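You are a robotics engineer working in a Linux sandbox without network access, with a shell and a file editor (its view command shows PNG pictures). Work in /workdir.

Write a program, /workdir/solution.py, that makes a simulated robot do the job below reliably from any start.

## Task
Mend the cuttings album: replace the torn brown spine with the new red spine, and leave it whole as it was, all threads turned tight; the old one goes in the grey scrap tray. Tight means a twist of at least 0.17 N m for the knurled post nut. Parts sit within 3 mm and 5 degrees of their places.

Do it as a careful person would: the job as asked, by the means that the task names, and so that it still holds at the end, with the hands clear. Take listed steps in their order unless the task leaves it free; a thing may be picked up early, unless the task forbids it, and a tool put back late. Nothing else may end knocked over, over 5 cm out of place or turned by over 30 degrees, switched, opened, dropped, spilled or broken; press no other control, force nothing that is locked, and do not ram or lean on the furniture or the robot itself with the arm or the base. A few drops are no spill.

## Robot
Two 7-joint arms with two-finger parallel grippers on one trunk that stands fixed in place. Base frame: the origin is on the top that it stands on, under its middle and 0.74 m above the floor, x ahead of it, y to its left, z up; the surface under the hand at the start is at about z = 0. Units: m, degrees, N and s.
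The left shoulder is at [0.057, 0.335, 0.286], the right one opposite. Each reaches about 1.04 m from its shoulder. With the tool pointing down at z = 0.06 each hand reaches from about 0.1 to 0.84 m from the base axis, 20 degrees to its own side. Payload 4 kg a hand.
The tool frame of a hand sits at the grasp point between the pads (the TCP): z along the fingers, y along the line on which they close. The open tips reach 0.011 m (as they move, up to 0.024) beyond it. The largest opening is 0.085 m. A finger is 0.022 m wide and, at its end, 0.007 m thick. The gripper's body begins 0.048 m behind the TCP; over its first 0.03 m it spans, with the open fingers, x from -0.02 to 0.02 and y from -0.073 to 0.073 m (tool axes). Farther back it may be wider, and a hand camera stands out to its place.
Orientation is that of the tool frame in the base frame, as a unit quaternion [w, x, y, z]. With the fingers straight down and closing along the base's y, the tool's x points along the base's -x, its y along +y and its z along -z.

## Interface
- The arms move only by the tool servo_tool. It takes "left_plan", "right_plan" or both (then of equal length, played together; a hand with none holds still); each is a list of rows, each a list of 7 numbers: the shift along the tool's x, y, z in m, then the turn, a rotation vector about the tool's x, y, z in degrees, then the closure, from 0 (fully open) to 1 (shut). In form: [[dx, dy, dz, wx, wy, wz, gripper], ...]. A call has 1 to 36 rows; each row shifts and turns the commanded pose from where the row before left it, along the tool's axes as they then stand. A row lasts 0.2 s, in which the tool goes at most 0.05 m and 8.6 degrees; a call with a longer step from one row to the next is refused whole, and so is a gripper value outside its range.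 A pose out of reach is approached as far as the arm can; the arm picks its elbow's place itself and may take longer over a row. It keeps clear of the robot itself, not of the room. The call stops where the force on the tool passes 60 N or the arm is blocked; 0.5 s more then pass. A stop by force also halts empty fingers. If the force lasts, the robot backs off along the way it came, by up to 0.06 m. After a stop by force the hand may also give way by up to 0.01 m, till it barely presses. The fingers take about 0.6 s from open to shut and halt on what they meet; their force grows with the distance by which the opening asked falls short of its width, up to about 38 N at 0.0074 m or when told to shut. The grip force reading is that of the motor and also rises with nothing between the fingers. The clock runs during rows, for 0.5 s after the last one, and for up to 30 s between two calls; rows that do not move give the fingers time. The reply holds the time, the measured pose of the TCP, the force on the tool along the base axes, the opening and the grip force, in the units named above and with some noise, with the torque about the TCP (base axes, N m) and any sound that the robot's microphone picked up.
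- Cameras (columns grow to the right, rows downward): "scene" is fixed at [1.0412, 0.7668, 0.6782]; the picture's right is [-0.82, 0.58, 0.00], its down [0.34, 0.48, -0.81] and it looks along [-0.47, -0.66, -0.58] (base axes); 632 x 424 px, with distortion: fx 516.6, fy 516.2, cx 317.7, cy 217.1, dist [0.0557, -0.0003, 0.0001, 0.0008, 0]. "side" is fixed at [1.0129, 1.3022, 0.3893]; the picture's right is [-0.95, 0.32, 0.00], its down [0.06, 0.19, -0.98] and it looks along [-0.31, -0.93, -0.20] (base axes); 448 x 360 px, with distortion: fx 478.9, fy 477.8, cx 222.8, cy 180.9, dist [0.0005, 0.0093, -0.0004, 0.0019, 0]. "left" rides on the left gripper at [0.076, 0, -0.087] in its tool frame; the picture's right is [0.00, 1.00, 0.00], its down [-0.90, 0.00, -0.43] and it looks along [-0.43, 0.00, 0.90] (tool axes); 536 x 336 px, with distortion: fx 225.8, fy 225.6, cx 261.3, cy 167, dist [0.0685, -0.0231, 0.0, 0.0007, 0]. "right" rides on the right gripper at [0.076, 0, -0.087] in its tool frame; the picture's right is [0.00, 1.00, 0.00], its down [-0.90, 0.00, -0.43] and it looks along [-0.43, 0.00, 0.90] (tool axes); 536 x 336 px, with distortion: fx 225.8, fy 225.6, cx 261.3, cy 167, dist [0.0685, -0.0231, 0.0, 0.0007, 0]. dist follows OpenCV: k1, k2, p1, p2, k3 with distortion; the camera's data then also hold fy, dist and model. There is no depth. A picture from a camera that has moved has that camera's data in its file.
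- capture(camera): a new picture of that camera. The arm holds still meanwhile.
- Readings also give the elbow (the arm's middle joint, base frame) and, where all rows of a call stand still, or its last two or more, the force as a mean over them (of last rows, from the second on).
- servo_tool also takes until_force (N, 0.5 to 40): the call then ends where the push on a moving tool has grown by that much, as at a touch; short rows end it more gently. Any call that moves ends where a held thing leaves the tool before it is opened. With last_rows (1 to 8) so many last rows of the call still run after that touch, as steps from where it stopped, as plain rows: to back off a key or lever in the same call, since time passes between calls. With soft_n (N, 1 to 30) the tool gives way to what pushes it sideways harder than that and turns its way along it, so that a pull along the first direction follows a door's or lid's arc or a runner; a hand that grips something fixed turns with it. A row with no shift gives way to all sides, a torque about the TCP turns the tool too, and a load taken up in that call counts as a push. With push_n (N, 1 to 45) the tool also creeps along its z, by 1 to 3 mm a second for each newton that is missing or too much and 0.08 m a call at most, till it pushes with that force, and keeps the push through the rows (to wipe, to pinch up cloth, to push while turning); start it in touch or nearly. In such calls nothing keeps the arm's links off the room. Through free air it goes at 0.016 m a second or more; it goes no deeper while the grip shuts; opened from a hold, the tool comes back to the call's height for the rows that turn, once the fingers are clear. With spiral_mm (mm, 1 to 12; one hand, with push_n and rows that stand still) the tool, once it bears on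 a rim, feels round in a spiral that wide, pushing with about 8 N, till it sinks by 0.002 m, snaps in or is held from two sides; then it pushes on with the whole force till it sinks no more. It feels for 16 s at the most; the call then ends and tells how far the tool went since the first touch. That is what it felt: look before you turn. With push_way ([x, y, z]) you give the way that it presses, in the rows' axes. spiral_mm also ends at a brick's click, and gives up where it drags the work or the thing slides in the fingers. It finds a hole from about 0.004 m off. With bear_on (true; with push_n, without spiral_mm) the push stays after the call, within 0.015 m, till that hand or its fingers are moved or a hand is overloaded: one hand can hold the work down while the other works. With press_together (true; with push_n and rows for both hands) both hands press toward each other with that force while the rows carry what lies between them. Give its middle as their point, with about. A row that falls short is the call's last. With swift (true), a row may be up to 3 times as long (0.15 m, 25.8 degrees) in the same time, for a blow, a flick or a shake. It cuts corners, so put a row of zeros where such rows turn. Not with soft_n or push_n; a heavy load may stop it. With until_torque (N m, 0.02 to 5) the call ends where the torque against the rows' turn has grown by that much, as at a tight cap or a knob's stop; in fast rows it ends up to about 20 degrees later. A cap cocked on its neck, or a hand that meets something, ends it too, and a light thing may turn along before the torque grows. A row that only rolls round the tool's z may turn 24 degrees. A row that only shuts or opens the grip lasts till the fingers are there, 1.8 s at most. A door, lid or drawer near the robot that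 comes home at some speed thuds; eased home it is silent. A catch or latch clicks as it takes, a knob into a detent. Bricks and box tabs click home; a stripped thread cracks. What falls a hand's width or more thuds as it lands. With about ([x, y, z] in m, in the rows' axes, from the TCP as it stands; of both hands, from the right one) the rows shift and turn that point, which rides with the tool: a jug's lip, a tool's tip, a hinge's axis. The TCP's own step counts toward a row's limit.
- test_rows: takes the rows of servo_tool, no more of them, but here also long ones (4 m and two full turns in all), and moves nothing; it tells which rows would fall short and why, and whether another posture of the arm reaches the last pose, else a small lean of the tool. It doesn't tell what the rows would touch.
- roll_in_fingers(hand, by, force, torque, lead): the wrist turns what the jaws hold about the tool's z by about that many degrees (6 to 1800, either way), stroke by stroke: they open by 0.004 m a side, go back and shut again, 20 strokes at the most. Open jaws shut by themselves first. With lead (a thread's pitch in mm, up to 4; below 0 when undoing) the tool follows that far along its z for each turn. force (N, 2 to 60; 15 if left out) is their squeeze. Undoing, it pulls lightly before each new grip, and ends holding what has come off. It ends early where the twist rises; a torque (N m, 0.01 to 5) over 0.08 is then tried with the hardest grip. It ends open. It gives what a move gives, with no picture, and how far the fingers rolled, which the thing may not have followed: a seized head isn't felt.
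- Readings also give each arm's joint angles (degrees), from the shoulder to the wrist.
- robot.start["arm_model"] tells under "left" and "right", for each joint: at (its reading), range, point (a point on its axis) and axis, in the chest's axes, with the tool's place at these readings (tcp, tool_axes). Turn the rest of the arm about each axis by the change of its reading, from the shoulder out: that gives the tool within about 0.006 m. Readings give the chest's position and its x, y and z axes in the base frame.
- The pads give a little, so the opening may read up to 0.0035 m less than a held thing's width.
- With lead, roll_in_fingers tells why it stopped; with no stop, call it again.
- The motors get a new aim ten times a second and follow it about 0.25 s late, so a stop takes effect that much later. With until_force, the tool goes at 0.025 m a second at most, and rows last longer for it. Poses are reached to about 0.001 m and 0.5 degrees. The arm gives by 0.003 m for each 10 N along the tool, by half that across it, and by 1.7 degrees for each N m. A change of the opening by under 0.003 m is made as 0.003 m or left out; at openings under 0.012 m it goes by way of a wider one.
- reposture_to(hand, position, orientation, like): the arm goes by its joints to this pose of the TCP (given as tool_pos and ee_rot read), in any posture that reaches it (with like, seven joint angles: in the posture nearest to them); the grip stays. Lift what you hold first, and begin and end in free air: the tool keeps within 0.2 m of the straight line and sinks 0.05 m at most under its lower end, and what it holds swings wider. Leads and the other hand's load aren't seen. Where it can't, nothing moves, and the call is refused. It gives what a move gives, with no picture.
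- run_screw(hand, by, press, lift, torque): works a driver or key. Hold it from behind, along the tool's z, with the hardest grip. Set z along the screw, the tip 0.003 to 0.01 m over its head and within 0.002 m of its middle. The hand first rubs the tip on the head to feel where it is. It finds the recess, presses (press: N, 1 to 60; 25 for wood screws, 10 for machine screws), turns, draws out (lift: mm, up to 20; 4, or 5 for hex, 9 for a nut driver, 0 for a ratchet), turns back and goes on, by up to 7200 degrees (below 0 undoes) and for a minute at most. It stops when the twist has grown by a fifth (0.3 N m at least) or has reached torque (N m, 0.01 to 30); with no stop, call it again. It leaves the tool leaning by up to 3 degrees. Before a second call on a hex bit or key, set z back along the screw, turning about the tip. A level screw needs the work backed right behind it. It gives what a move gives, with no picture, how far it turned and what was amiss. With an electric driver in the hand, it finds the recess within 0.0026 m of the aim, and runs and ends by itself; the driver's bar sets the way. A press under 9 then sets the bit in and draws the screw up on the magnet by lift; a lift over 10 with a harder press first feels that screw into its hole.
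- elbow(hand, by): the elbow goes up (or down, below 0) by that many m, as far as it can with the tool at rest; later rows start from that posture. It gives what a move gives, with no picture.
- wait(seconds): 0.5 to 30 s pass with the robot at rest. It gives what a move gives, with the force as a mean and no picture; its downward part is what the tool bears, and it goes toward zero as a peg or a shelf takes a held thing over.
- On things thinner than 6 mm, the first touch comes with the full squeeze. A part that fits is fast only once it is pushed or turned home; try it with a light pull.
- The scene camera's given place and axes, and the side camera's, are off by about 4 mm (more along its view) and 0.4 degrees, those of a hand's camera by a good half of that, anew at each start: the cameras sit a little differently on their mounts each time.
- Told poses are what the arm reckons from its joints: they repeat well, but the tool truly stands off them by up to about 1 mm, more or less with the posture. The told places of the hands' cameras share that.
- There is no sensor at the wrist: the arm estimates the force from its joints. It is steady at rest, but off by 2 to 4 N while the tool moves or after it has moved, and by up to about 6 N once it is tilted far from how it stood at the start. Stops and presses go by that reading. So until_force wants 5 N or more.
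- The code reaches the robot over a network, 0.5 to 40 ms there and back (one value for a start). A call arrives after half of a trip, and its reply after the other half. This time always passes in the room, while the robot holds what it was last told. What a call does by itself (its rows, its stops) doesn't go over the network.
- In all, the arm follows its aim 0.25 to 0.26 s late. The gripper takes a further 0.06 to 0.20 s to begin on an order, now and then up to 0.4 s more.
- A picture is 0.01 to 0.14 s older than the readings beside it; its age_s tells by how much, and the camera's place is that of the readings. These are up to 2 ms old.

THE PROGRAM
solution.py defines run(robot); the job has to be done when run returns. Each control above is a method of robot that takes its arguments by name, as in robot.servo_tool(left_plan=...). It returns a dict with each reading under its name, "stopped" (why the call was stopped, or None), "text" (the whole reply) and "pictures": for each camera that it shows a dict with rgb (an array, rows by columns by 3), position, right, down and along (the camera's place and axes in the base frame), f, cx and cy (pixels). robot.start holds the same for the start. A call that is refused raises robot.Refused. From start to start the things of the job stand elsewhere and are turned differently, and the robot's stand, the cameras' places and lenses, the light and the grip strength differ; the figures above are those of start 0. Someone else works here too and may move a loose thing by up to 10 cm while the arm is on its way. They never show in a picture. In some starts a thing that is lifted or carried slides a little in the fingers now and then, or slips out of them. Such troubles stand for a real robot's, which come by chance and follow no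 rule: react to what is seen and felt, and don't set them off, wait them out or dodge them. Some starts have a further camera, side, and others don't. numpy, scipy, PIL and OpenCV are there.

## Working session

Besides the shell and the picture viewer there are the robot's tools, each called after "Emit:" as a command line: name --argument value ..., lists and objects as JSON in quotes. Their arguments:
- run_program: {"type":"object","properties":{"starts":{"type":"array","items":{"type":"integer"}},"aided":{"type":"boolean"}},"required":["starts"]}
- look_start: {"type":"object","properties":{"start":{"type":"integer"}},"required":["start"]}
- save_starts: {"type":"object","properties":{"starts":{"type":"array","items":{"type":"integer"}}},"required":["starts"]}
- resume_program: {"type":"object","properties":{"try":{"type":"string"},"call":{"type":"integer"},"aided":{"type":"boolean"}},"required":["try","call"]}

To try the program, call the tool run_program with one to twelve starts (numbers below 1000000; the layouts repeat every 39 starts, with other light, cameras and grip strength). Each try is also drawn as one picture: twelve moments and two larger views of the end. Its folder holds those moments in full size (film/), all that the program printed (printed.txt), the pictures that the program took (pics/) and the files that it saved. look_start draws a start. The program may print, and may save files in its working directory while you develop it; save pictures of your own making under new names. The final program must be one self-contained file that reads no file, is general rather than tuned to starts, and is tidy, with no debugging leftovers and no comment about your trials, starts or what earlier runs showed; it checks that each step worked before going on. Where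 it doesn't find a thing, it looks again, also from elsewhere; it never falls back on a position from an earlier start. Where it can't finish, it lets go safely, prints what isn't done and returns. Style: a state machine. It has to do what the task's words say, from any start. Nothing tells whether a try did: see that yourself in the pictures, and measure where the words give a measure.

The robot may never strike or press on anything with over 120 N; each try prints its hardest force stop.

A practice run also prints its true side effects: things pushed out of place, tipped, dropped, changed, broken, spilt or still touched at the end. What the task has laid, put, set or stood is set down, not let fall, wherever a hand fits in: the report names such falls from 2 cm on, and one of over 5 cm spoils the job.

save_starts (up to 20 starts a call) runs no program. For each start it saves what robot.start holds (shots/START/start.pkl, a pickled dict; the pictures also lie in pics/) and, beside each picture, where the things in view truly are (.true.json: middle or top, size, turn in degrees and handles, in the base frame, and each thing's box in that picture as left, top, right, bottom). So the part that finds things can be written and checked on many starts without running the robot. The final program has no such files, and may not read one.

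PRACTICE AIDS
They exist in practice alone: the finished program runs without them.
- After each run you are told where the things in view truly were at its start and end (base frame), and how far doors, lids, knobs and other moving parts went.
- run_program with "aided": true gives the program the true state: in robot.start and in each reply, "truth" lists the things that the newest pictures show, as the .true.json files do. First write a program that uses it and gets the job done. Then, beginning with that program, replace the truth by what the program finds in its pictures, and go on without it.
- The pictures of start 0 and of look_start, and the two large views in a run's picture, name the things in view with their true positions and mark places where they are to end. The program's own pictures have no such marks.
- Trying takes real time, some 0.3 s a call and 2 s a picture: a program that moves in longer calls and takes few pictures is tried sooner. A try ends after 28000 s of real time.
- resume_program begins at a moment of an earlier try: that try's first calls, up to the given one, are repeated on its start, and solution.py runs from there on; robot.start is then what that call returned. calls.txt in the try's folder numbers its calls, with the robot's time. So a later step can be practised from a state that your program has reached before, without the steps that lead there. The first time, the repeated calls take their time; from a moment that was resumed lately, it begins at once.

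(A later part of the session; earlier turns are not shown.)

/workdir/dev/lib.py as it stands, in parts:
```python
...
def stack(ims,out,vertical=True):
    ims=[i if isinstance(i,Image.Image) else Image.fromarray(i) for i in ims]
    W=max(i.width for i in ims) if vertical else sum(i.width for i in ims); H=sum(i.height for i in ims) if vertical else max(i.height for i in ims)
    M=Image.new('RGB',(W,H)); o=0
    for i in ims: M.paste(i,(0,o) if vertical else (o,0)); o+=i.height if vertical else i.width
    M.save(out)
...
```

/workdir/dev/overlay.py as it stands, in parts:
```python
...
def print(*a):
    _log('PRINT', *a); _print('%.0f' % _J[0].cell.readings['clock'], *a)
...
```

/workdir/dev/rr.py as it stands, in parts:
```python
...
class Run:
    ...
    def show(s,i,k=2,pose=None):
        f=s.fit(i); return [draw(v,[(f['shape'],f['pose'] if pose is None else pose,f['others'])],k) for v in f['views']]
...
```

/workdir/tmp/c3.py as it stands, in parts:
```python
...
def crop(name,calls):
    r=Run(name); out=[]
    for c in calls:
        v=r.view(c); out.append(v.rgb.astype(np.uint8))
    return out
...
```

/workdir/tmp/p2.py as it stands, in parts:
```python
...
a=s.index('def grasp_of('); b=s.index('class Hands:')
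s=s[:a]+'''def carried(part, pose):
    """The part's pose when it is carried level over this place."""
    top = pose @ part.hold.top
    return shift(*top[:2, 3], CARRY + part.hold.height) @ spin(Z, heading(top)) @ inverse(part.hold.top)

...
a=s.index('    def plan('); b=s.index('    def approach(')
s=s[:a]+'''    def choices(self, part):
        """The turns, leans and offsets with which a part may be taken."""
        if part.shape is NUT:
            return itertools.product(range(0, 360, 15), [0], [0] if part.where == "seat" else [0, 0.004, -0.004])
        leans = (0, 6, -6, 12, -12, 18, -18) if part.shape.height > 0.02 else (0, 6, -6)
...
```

View /workdir/runs/037_start222/film.png

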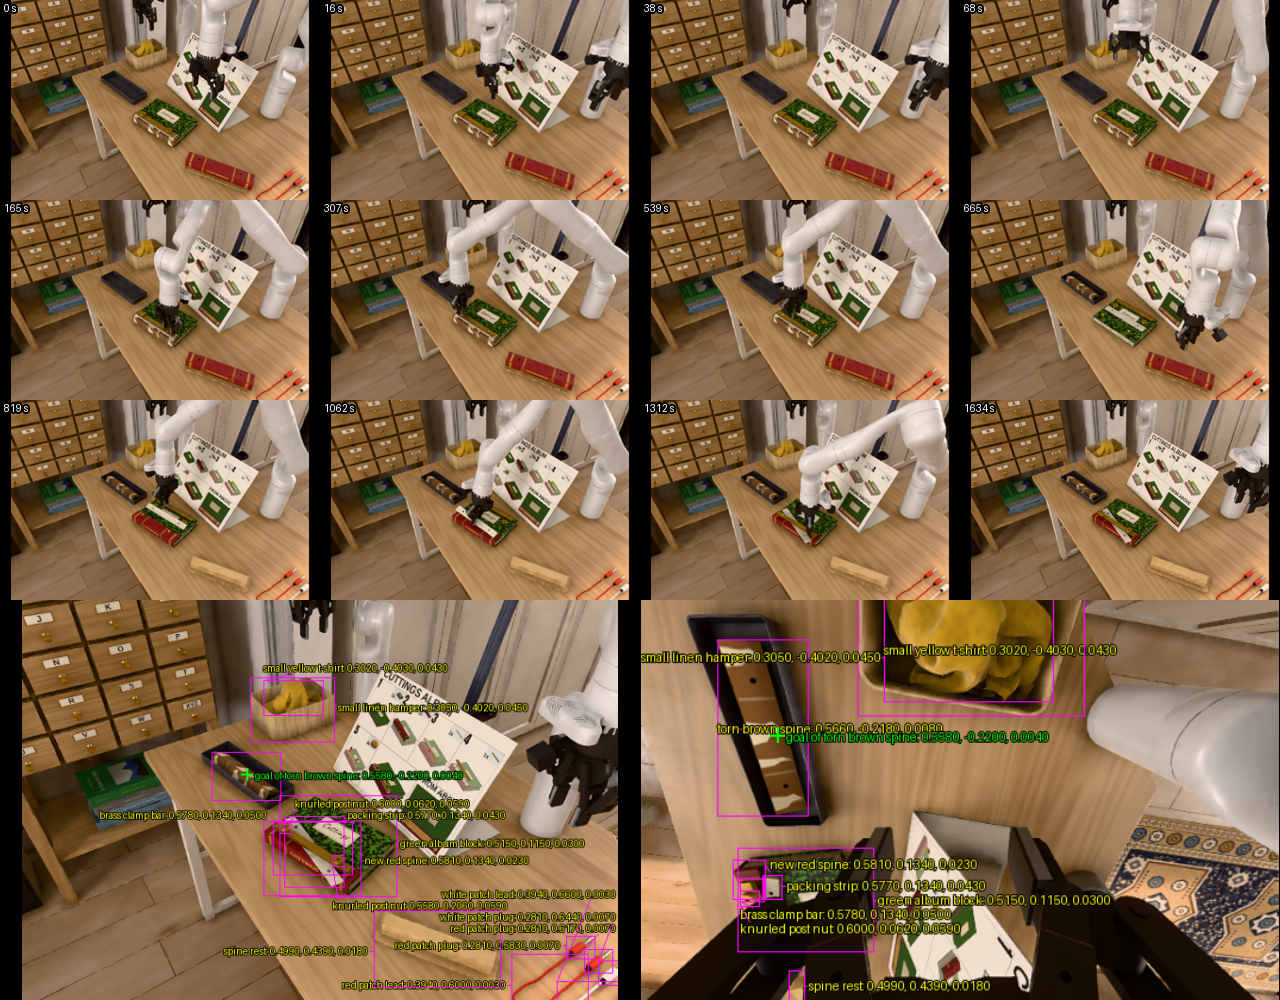

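```bash
cd /workdir && grep -a '#39[0-9] \|#40[0-9] \|#41[0-9] ' runs/037_start222/log.txt | cut -c1-110; cat > tmp/v2.py <<'E'
exec(open('/workdir/dev/rr.py').read())
R=Run('037_start222'); ims=[]
def best(c): 
    idx=[i for i,(k,n,d) in enumerate(R.rec) if k=='fit' and n==c and d['shape']=='STRIP']; return max(idx,key=lambda i:R.rec[i][2]['score'])
cs=sorted({n for k,n,d in R.rec if k=='fit' and d['shape']=='STRIP' and 386<n<446}); print(cs)
for c in (cs[0],cs[1],cs[3],cs[-1]): ims.append(R.show(best(c),2)[0])
ims=[i if isinstance(i,Image.Image) else Image.fromarray(i) for i in ims]; ims=[i.crop((200,0,900,560)) for i in ims]
stack(ims[:2],'tmp/a1.png',False); stack(ims[2:],'tmp/a2.png',False); stack([Image.open('tmp/a1.png'),Image.open('tmp/a2.png')],'tmp/a.png')
E
python3 tmp/v2.py
```

```text
 814.9 #397    fit184 album loose 0.89 d 0.1 0.2 -0.1 y0.1 p0.0 r0.0
 814.9 #397    fit185 album loose 0.89 d 1.0 0.2 -0.1 y0.7 p0.0 r0.0
 814.9 #397    fit186 album loose 0.64 d 0.9 -14.0 -0.0 y0.6 p0.0 r0.0
 814.9 #397    fit187 album loose 0.39 d 1.2 -12.7 -0.1 y0.6 p0.0 r0.0
 814.9 #397    fit188 album loose 0.26 d 0.8 3.0 -0.1 y0.7 p0.0 r0.0
 814.9 #397    fit189 album loose 0.57 d 1.6 1.6 0.1 y0.8 p0.0 r0.0
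 814.9 #397    fit190 album loose 0.21 d 0.5 -2.5 -0.1 y0.6 p0.0 r0.0
 814.9 #397    fit191 album loose 0.33 d 4.2 -1.8 0.1 y1.6 p0.0 r0.0
 814.9 #397    fit192 album loose 0.12 d 1.7 6.2 -0.1 y0.6 p0.0 r0.0
 814.9 #397    fit193 album loose 0.44 d 4.2 12.2 0.1 y1.6 p0.0 r0.0
 814.9 #397    fit194 album loose 0.27 d 2.0 0.2 -0.1 y0.8 p0.0 r0.0
 814.9 #397    fit195 album loose 0.24 d 1.3 0.4 -0.2 y0.3 p0.0 r0.0
 814.9 #397    fit196 album loose 0.26 d 1.6 3.0 -0.1 y0.7 p0.0 r0.0
 814.9 #397   identify album True loose 579.2 134.4 0.0 y105.7 p0.0 r0.0 cpu16
 814.9 #397 FIT_STRIP
 814.9 #397   plan packing strip left (0, 0, 0)
 819.5 #400    fit198 album loose 0.82 d -0.3 -0.1 0.2 y-0.0 p0.0 r0.0
 819.5 #400    fit199 strip park 0.18 d 2.2 -0.5 0.0 y0.0 p0.0 r0.0
 819.5 #400    fit200 strip park 0.18 d -2.6 -0.5 -0.0 y0.1 p0.0 r0.0
 819.5 #400    fit201 strip park 0.18 d 7.1 -0.5 0.1 y-0.0 p0.0 r0.0
 819.5 #400    fit202 strip park 0.75 d -3.5 4.7 0.1 y-0.1 p0.0 r0.0
 819.5 #400    fit203 strip park 0.27 d -1.6 -1.9 -0.0 y-0.1 p0.0 r0.0
 828.3 #407   around packing strip 0.6 -0.5 0.8 y-0.0 p-0.3 r-0.0
 835.3 #411    fit205 strip hand 0.74 d 1.4 0.3 2.6 y0.1 p-0.5 r-0.1
 835.3 #411    fit206 strip hand 0.77 d 15.1 -0.9 -1.5 y0.1 p-0.2 r0.2
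 835.3 #411    fit207 strip hand 0.75 d 1.3 0.3 -2.3 y0.1 p-0.5 r0.4
 835.3 #411    fit208 strip hand 0.69 d 14.4 -0.3 -1.2 y-0.3 p-0.4 r0.6
 835.3 #411    fit209 strip hand 0.75 d 1.5 0.3 2.6 y0.1 p2.5 r0.2
 835.3 #411    fit210 strip hand 0.43 d 0.6 -0.3 -2.2 y-0.4 p-3.5 r0.0
 835.3 #411    fit211 strip hand 0.86 d 0.0 -0.4 -2.5 y0.8 p2.0 r0.7
 835.3 #411    fit212 strip hand 0.42 d -0.6 -0.8 0.7 y-0.1 p-7.3 r-0.5
 835.3 #411    fit213 strip hand 0.67 d -0.2 -0.2 -1.8 y1.1 p6.5 r0.3
 835.3 #411   held packing strip True -0.3 -0.4 -22.3 y0.8 p-5.0 r0.6 w26.0
 841.4 #419    fit215 strip hand 0.83 d -0.1 0.0 -1.0 y0.0 p-1.4 r0.7
 841.4 #419    fit216 strip hand 0.76 d -0.2 -0.2 2.0 y-0.2 p0.0 r-0.1
 841.4 #419    fit217 strip hand 0.70 d 2.1 0.8 -0.4 y-0.8 p4.2 r0.7
 841.4 #419    fit218 strip hand 0.66 d 6.7 0.7 3.3 y-0.9 p2.3 r-0.2
 841.4 #419    fit219 strip hand 0.80 d -0.3 -0.1 -1.6 y0.1 p1.1 r0.7
 841.4 #419    fit220 strip hand 0.64 d 5.0 0.7 4.0 y-0.9 p-2.0 r0.1
 841.4 #419    fit221 strip hand 0.78 d -0.5 -0.1 -2.1 y0.2 p4.7 r0.4
 841.4 #419    fit222 strip hand 0.65 d 5.5 0.7 4.5 y-0.9 p-8.8 r0.1
 841.4 #419    fit223 strip hand 0.58 d -2.2 0.5 2.0 y0.9 p6.5 r-0.4
 841.4 #419   held packing strip True -0.4 -0.3 -23.3 y0.8 p-6.4 r1.3 w25.5
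 841.4 #419    fit224 album loose 0.99 d 0.0 0.3 0.3 y0.0 p0.0 r0.0
[400, 411, 419, 426, 432, 445]
```

View /workdir/tmp/a.png

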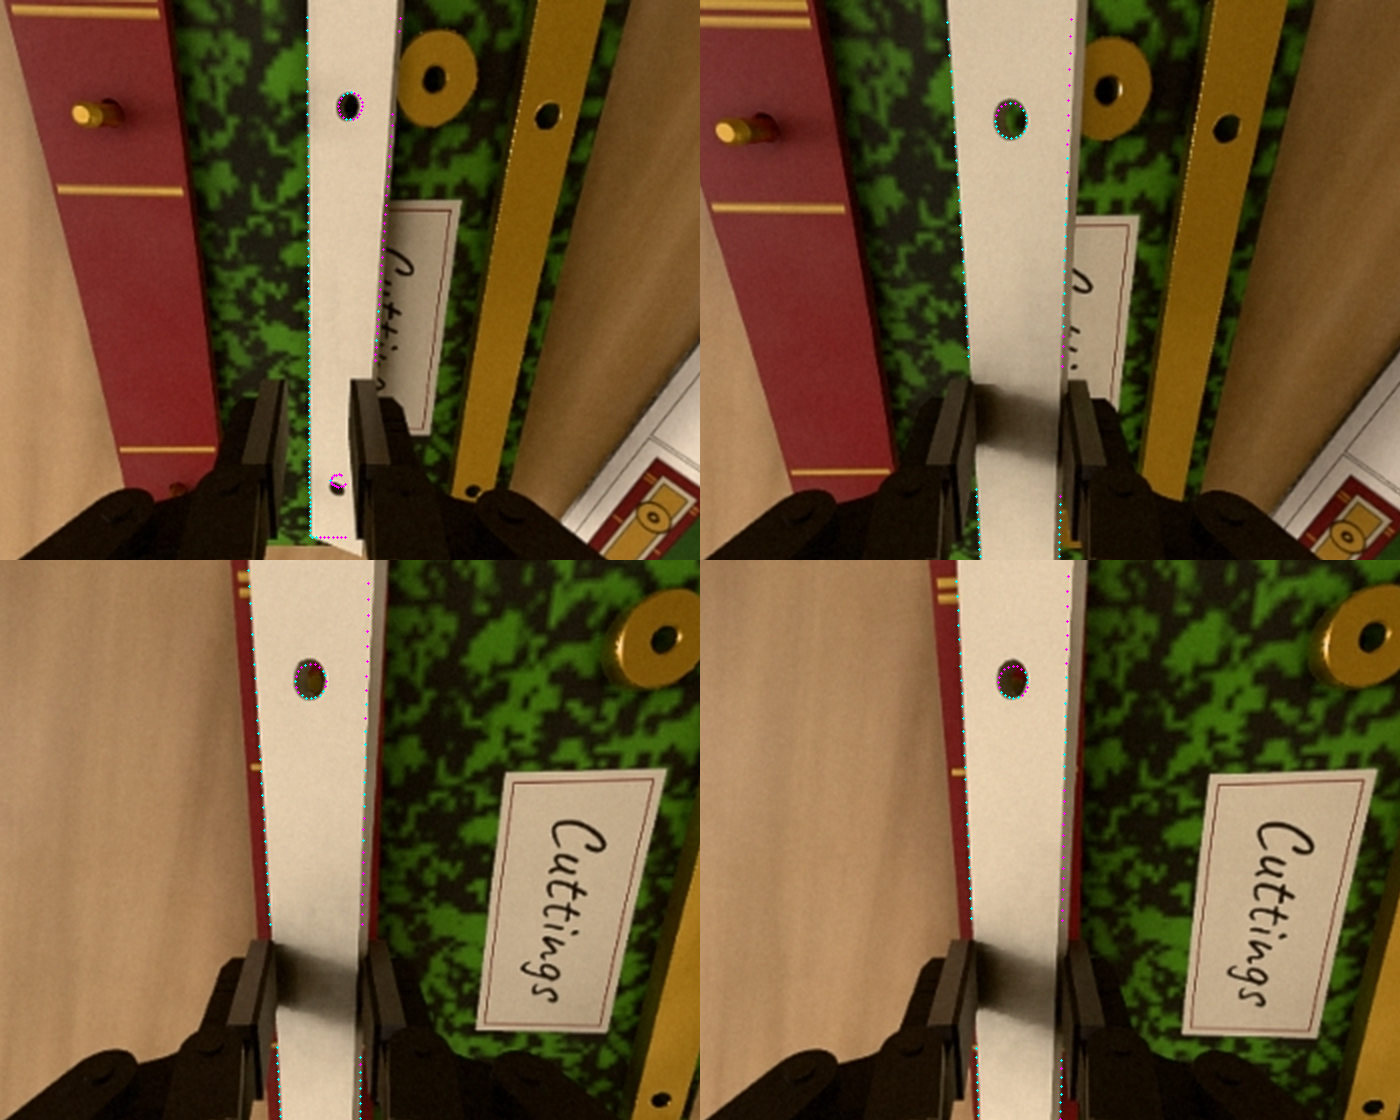

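```bash
cd /workdir && ls && wc -l src/*.py && cat src/f_things.py
```

```text
__pycache__
bak
dev
pics
runs
shots
solution.py
src
start0
tmp
   85 src/a_geom.py
  245 src/b_arm.py
  105 src/c_view.py
  134 src/d_shape.py
  162 src/e_fit.py
  302 src/f_things.py
  370 src/g_hands.py
  184 src/h_job.py
 1587 total


# ---------------------------------------------------------------- things

GOOD_FIT = 0.6
WORK_RADIUS = 0.62
FLOORS = (0.0, COVER_TOP, 0.040, 0.046, POST_TOP)  # the table, the cover, the spine, the strip and the posts
CROSS = ((0, 0), (1, 0), (-1, 0), (0, 1), (0, -1))
ON_A_STAND, ON_ITS_EDGES = shift(0, 0.002, 0.041) @ spin(X, 8), shift(0, 0.011, 0.018) @ spin(X, -33)
SPINE_RESTS = [ON_A_STAND, ON_ITS_EDGES, shift(y=-0.002) @ spin(X, 180),
               shift(0, -0.017, 0.024) @ spin(X, 90), shift(0, 0.017, 0.020) @ spin(X, -90)]


class Thing:
    """Something on the table. Its pose rides with its carrier: the album, an arm, or nothing.

    rests are the ways in which it may lie, seen from the middle of its footprint;
    seat and park are its place on the posts and its place while the album is apart;
    seized is how it sat in the fingers when they last closed on it.
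    """

    def __init__(self, name, shape, rests=None, colour=None, top=None, seat=None, park=None):
        self.name, self.shape, self.seat, self.park = name, shape, seat, park
        self.rests = rests or [shift(z=hold.height) @ inverse(hold.top) for hold in shape.holds]
        self.colour, self.top = colour or shape.material, top or shape.height
        self.carrier, self.local, self.seized = None, np.eye(4), None
        self.where, self.hold = "unknown", shape.holds[0]

    @property
    def pose(self):
        return self.carrier.pose @ self.local if self.carrier else self.local

    @property
    def footprint(self):
        """The level pose on the table under the thing's middle."""
        return shift(*self.pose[:2, 3]) @ spin(Z, heading(self.pose)) @ shift(y=self.shape.middle)

    @property
    def overturned(self):
        return self.hold is not self.shape.holds[0]

    @property
    def standing(self):
        return self.where == "loose" and abs(self.pose[2, 0]) > 0.9

    @property
    def roll(self):
        """A spine that lies on its two long edges is too steep for the fingers to stand square to it."""
        slope = np.degrees(np.arcsin(np.clip(-self.pose[2, 1], -1, 1)))
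        return 0.0 if self.overturned else float(np.interp(slope, [15, 35, 42, 54], [0, 20, 20, 34]))

    def grasp(self, flip, lean, along):
        return self.hold.grasp(flip, lean, along, self.roll)

    def put(self, pose, carrier=None, where=None):
        self.carrier, self.local = carrier, inverse(carrier.pose) @ pose if carrier else pose
        self.where = where or self.where
        if self.where != "hand":
            upright, holds = pose[2, 2] > (0.47 if pose[2, 1] < 0 else 0.7), self.shape.holds
            self.hold = holds[0] if upright else max(holds, key=lambda hold: (pose @ hold.top)[2, 2])

    def spread(self, along, across, up, lean, yaw):
        """The doubt about a pose, without the ways in which this thing cannot vary."""
        if self.shape is NUT:
            return [along, across, min(up, 0.003), min(lean, 3), min(lean, 3), 0]
        if self.seat is None:
            return [along, across, 0.0005, 0, 0, yaw]
        return [along, across, up, lean, min(lean, 4), yaw]


class Eyes:
    """Keeps track of where the things are."""

    def __init__(self, cell):
        self.cell, self.arm, self.work_area = cell, None, None
        # Parts that lie on the cover shift the middle of what shows of it.
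        rests = [shift(y=y - ALBUM.middle) for y in (0, 0.014, -0.014, 0.028, -0.028, 0.042)]
        self.album = Thing("album", ALBUM, rests, "green", COVER_TOP)
        self.tray = Thing("scrap tray", TRAY, [shift()], top=0.02)
        self.nuts = [Thing("post nut", NUT, seat=shift(side * POST_X, 0, 0.064), park=shift(side * 0.085, 0.096, 0.042))
                     for side in (1, -1)]
        self.bar = Thing("clamp bar", BAR, seat=shift(z=0.054), park=shift(0, 0.131, 0.040))
        self.strip = Thing("packing strip", STRIP, seat=shift(z=0.046), park=shift(0, 0.062, 0.038))
        # A spine is parked the wrong way round, its flange on the tops of the posts and its wall on the cover.
        perch = shift(0.02, 0, POST_TOP) @ spin(Z, 180) @ spin(X, 4) @ shift(0, -0.007, 0.008)
        self.old, self.new = (Thing(f"{colour} spine", shape, SPINE_RESTS, colour, 0.028, shift(z=0.040), perch)
                              for colour, shape in (("brown", BROWN_SPINE), ("red", RED_SPINE)))
        self.parts = [*self.nuts, self.bar, self.strip, self.old, self.new]
        for part in self.parts[:-1]:
            part.carrier, part.local, part.where = self.album, part.seat, "seat"

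    def use(self, arm):
        """Let one arm work, with the other out of its way."""
        if arm is not self.arm:
            next(other for other in self.cell.arms if other is not arm).park()
            self.arm = arm

    def others(self, thing):
        return [other for other in (self.album, *self.parts)
                if other is not thing and other.where not in ("unknown", "lost")]

    def fit(self, thing, views, guess, spread, slide=0.0, reach=12):
        others = [(other.shape, guess @ other.local if other.carrier is thing else other.pose)
                  for other in self.others(thing)]
        slide *= thing.shape is not NUT
        return measure(views, thing.shape, guess, thing.spread(*spread), slide, others, reach)

    def possible(self, thing, pose):
        """A part can lie neither where its twin does nor inside the album."""
        points, (low, high) = apply(inverse(self.album.pose) @ pose, thing.shape.points), np.array(ALBUM.boxes[-1])
        buried = np.all((points > low + (0.006, 0.006, -0.01)) & (points < high - (0.006, 0.006, 0.002)), 1)
        twins = [other.pose for other in self.others(thing) if other.shape is thing.shape]
        return thing.seat is None or buried.mean() < 0.1 and all(gap(pose, twin)[0] > 0.015 for twin in twins)

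    def best_fit(self, thing, views, guesses, *doubt, least=GOOD_FIT, enough=0.9):
        """Fit from one guess after another until one scores enough; returns the best pose, or None."""
        best = None
        for guess in guesses:
            pose, score = self.fit(thing, views, guess, *doubt)
            if score > least and self.possible(thing, pose):
                best, least = pose, score + 0.02
                if score > enough:
                    break
        return best

    def over_album(self, pose):
        x, y, _ = apply(inverse(self.album.pose), pose[:3, 3])
        return abs(x) < 0.125 and -0.03 < y < 0.155

    def note(self, thing, pose):
        """Record a thing's measured pose, if there is one, and what lying there means."""
        if pose is None:
            return False
        if thing.seat is None:
            thing.put(at_height(pose, 0), None, "loose")
            return True
        pose = shift(z=max(0.0, -0.001 - apply(pose, thing.shape.points)[:, 2].min())) @ pose  # not into the table
        seat = self.album.pose @ thing.seat
        x, y, z = apply(inverse(seat), pose[:3, 3])
        aside, above = (0.004, 0.01) if thing.shape is NUT else (0.006, 0.004)
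        if np.hypot(x, y) < aside and -0.005 < z < above and tilt(pose) < 25:
            thing.put(seat, self.album, "tight" if thing.where == "tight" else "seat")
        elif self.over_album(pose) and pose[2, 3] > COVER_TOP:
            thing.put(pose, self.album, "park" if gap(self.album.pose @ thing.park, pose)[0] < 0.006 else "loose")
        else:
            ends = apply(pose, thing.shape.centre + np.outer([0.5, -0.5], X * thing.shape.length))
            inside = np.all(np.abs(apply(inverse(self.tray.pose), ends)) < (0.148, 0.038, 0.033))
            thing.put(pose, None, "tray" if inside else "loose")
        return True

    def track(self, thing, views):
        """Measure a lying thing where it is thought to be; returns whether it is there."""
        doubt = (0.003, 0.003, 0.001, 2, 1.5) if thing.where in ("loose", "tray") else (0.003, 0.003, 0.0005, 0, 1.5)
        guesses = [thing.pose @ shift(0.005 * x, 0.005 * y) for x, y in CROSS]
        slide = 0.008 * (thing.seat is not None)
        return self.note(thing, self.best_fit(thing, views, guesses, doubt, slide, 9, enough=0.8))

    def track_held(self, part, view):
        """Measure how a part sits in the fingers, where it may have slid or tipped; returns whether it shows."""
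        if part.shape is NUT:  # too little of it shows to tell its height, so trust the grasp
            guesses = [part.carrier.pose @ part.seized @ shift(z=-slid) for slid in (0, 0.003, 0.006)]
            doubt = (0.001, 0.001, 0.001, 0, 0)
        else:
            moves = [shift(), shift(z=-0.005), shift(z=0.005), *(spin(Y, pitch) for pitch in (3, -3, 7, -7, 14, -14))]
            if part is self.new and tilt(part.pose) < 10:
                moves.insert(1, shift(y=2 * part.shape.middle) @ spin(Z, 180))
            guesses = [part.pose @ move for move in moves]
            doubt = (0.004, 0.001, 0.003, 6 if part.shape.height > 0.02 else 3, 0.7)
        pose = self.best_fit(part, [view], guesses, doubt, 0.012, 9, least=0.5)
        if pose is not None:
            part.put(pose, part.carrier)
        return pose is not None

    def guesses(self, thing, views, place):
        """Poses near a place at which to try the thing: on the posts, on the table, or wholly or half on something."""
        near = thing.seat is not None and gap(place, self.album.footprint)[0] < 0.25
        if thing is self.album:
            yield thing.pose
        elif near and thing.where != "unknown":
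            seat = self.album.pose @ thing.seat
            yield from (seat, at_height(seat, POST_TOP + thing.shape.thickness), self.album.pose @ thing.park)
        floors = [(0.0, [0])] + [(height, [0]) for height in (COVER_TOP, 0.046, POST_TOP) if near]
        if thing.seat is not None and thing.shape is not NUT:
            floors += [(COVER_TOP, [0])] * (not near) + [(COVER_TOP / 2, [9, -9])]
        for floor, slopes in floors:
            for spot in patches(views, thing.shape, thing.colour, floor + thing.top, place[:2, 3], 0.16, 2):
                turns = [0, 180] if thing.rests is SPINE_RESTS else [half_turn(spot, place)]
                if thing.shape is NUT:
                    turns = [heading(place) - heading(spot)]
                if floor <= COVER_TOP or self.over_album(spot):
                    for yaw, slope, rest in itertools.product(turns, slopes, thing.rests):
                        yield at_height(spot, floor) @ spin(Z, yaw) @ spin(Y, slope) @ rest

    def identify(self, thing, views, place):
        """Find a thing in close views of a place, however it lies; returns whether it is there."""
        pose = self.best_fit(thing, views, self.guesses(thing, views, place), (0.01, 0.008, 0.008, 12, 4), 0.024)
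        if pose is not None and thing.shape in (BAR, STRIP) and tilt(pose) < 25:
            # Their roll and height hardly show, so lying flat on something is preferred.
            tops = [top for top in np.add(FLOORS, thing.shape.thickness) if abs(top - pose[2, 3]) < 0.005]
            guesses = [shift(*pose[:2, 3], top) @ spin(Z, heading(pose)) for top in tops] + [pose]
            pose = self.best_fit(thing, views, guesses, (0.003, 0.003, 0.0005, 0, 1), 0.008, 6, least=0.5, enough=1)
        return self.note(thing, pose)

    def look_over(self, place, heights=(0.20, 0.14)):
        """Pictures of a place from the arm that reaches it best, across it and then along it."""
        def viewpoint(arm, height, yaws, drawn_back=(0,)):
            back = height * unit(np.subtract(IDLE[arm.side][:2], place[:2, 3]))
            poses = [(share, shift(*share * back) @ at_height(place, height) @ spin(Z, yaw) @ FINGERS_DOWN @ shift(x))
                     for share in drawn_back for yaw in yaws for x in (0.01, -0.03)]
            return min(poses, key=lambda entry: 4 * entry[0] + arm.strain(arm.nearer(entry[1])))[1]

        self.use(min(self.cell.arms,
                     key=lambda arm: arm.strain(viewpoint(arm, 0.06, (0, 180))) + (arm is not self.arm)))
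        views = []
        for height, yaws in zip(heights, ((90, -90), (0, 180))):
            self.arm.travel(self.arm.nearer(viewpoint(self.arm, height, yaws, (0, 0.25, 0.5, 0.75))))
            views.append(self.arm.look())
        return views

    def examine(self, thing, place):
        """Take a close look at a place; returns whether the thing is there."""
        return self.identify(thing, self.look_over(place), place)

    def overview(self):
        """Pictures from the fixed camera and from both hands as they stand."""
        return [View(self.cell.picture("scene")), *(arm.look() for arm in self.cell.arms)]

    def sightings(self, thing, views, middle, radius):
        """Places round a point that show the thing's colour and size and are safe to go to, likeliest first."""
        stands = [np.zeros(2), *(arm.shoulder[:2] for arm in self.cell.arms)]
        spots = patches(views, thing.shape, thing.colour, thing.top, middle, radius, 6, quorum=2)
        return [at_height(spot, 0) @ spin(Z, half_turn(spot, thing.pose)) for spot in spots
                if 0.1 < np.linalg.norm(spot[:2, 3] - stands, axis=1).min() < 0.8]

    def sight(self, thing, views, middle, radius):
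        """Place a thing roughly, at its likeliest sighting."""
        spots = self.sightings(thing, views, middle, radius)
        if not spots:
            raise Trouble(f"the {thing.name} is nowhere to be seen")
        thing.put(spots[0] @ thing.rests[0])

    def find(self, thing):
        """Look for a thing where it was last seen, then all over the work area from higher up."""
        place = thing.footprint
        for _ in range(3):
            if not self.examine(thing, place):
                break
            if gap(place, thing.footprint)[0] < 0.05:
                return
            place = thing.footprint
        views = self.look_over(place, (HIGH, HIGH))
        self.arm.park()
        spots = self.sightings(thing, views + self.overview(), self.work_area, WORK_RADIUS)
        for spot in sorted(spots, key=lambda spot: gap(spot, place)[0]):
            if self.identify(thing, self.look_over(spot, (HIGH, HIGH)), spot) and self.examine(thing, thing.footprint):
                return
        thing.where = "lost"
        raise Trouble(f"the {thing.name} is nowhere to be seen")

    def follow(self, thing, view):
        """Keep up with the album or the tray without moving a full hand; returns whether it was measured closely."""
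        if self.track(thing, [view]) or self.identify(thing, [view], thing.footprint):
            return True
        self.sight(thing, self.overview(), thing.footprint[:2, 3], 0.15)
        return False

    def confirm(self, part):
        """Look at a part that was laid down; only seeing it elsewhere counts against the touch."""
        views, where = [self.arm.look()], part.where
        if part.carrier:
            self.track(self.album, views)
        if not self.track(part, views) or part.where != where:
            self.examine(part, part.footprint)
        if part.where != where:
            raise Trouble(f"the {part.name} is not where it was laid")

    def calibrate(self, arm):
        """Measure the album, and with it how this arm's camera sits, from four sides."""
        self.use(arm)
        middle = self.album.footprint[:2, 3]
        views, sense = [], np.copysign(1, arm.wound)
        for twist, height in ((115, 0.18), (40, 0.125), (-35, 0.17), (-110, 0.12)):
            arm.travel(arm.nearer(arm.upright((*middle, height), twist * sense)))
            views.append(arm.look())
        fits = [(0.0, None, None)]
        for spot in patches(views, ALBUM, "green", COVER_TOP, middle, 0.16, 1):
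            for yaw in (0, 180):
                self.album.put(at_height(spot, 0) @ spin(Z, yaw) @ self.album.rests[0])
                others = [(other.shape, other.pose) for other in self.others(self.album)]
                for view in views:
                    view.mount = np.eye(4)
                self.album.put(fit_edges(views, ALBUM, self.album.pose, [0.01, 0.01, 0, 0, 0, 3],
                                         [12, 12, 8, 4, 3, 2, 2], others, [0.003, 0.003, 0.004, 0.3, 0.3, 0.3]))
                worst = min(support([view], ALBUM, self.album.pose, others) for view in views)
                bar = self.fit(self.bar, views, self.bar.pose, (0.002, 0.002, 0.001, 0, 0.5), reach=6)[1]
                fits.append((min(worst, bar + 0.25), self.album.pose, views[0].mount))
        score, pose, mount = max(fits, key=lambda fit: fit[0])
        if score:
            self.album.put(pose, where="loose")
        if score < GOOD_FIT:
            raise Trouble("the album does not show clearly")
        arm.mount = mount
```

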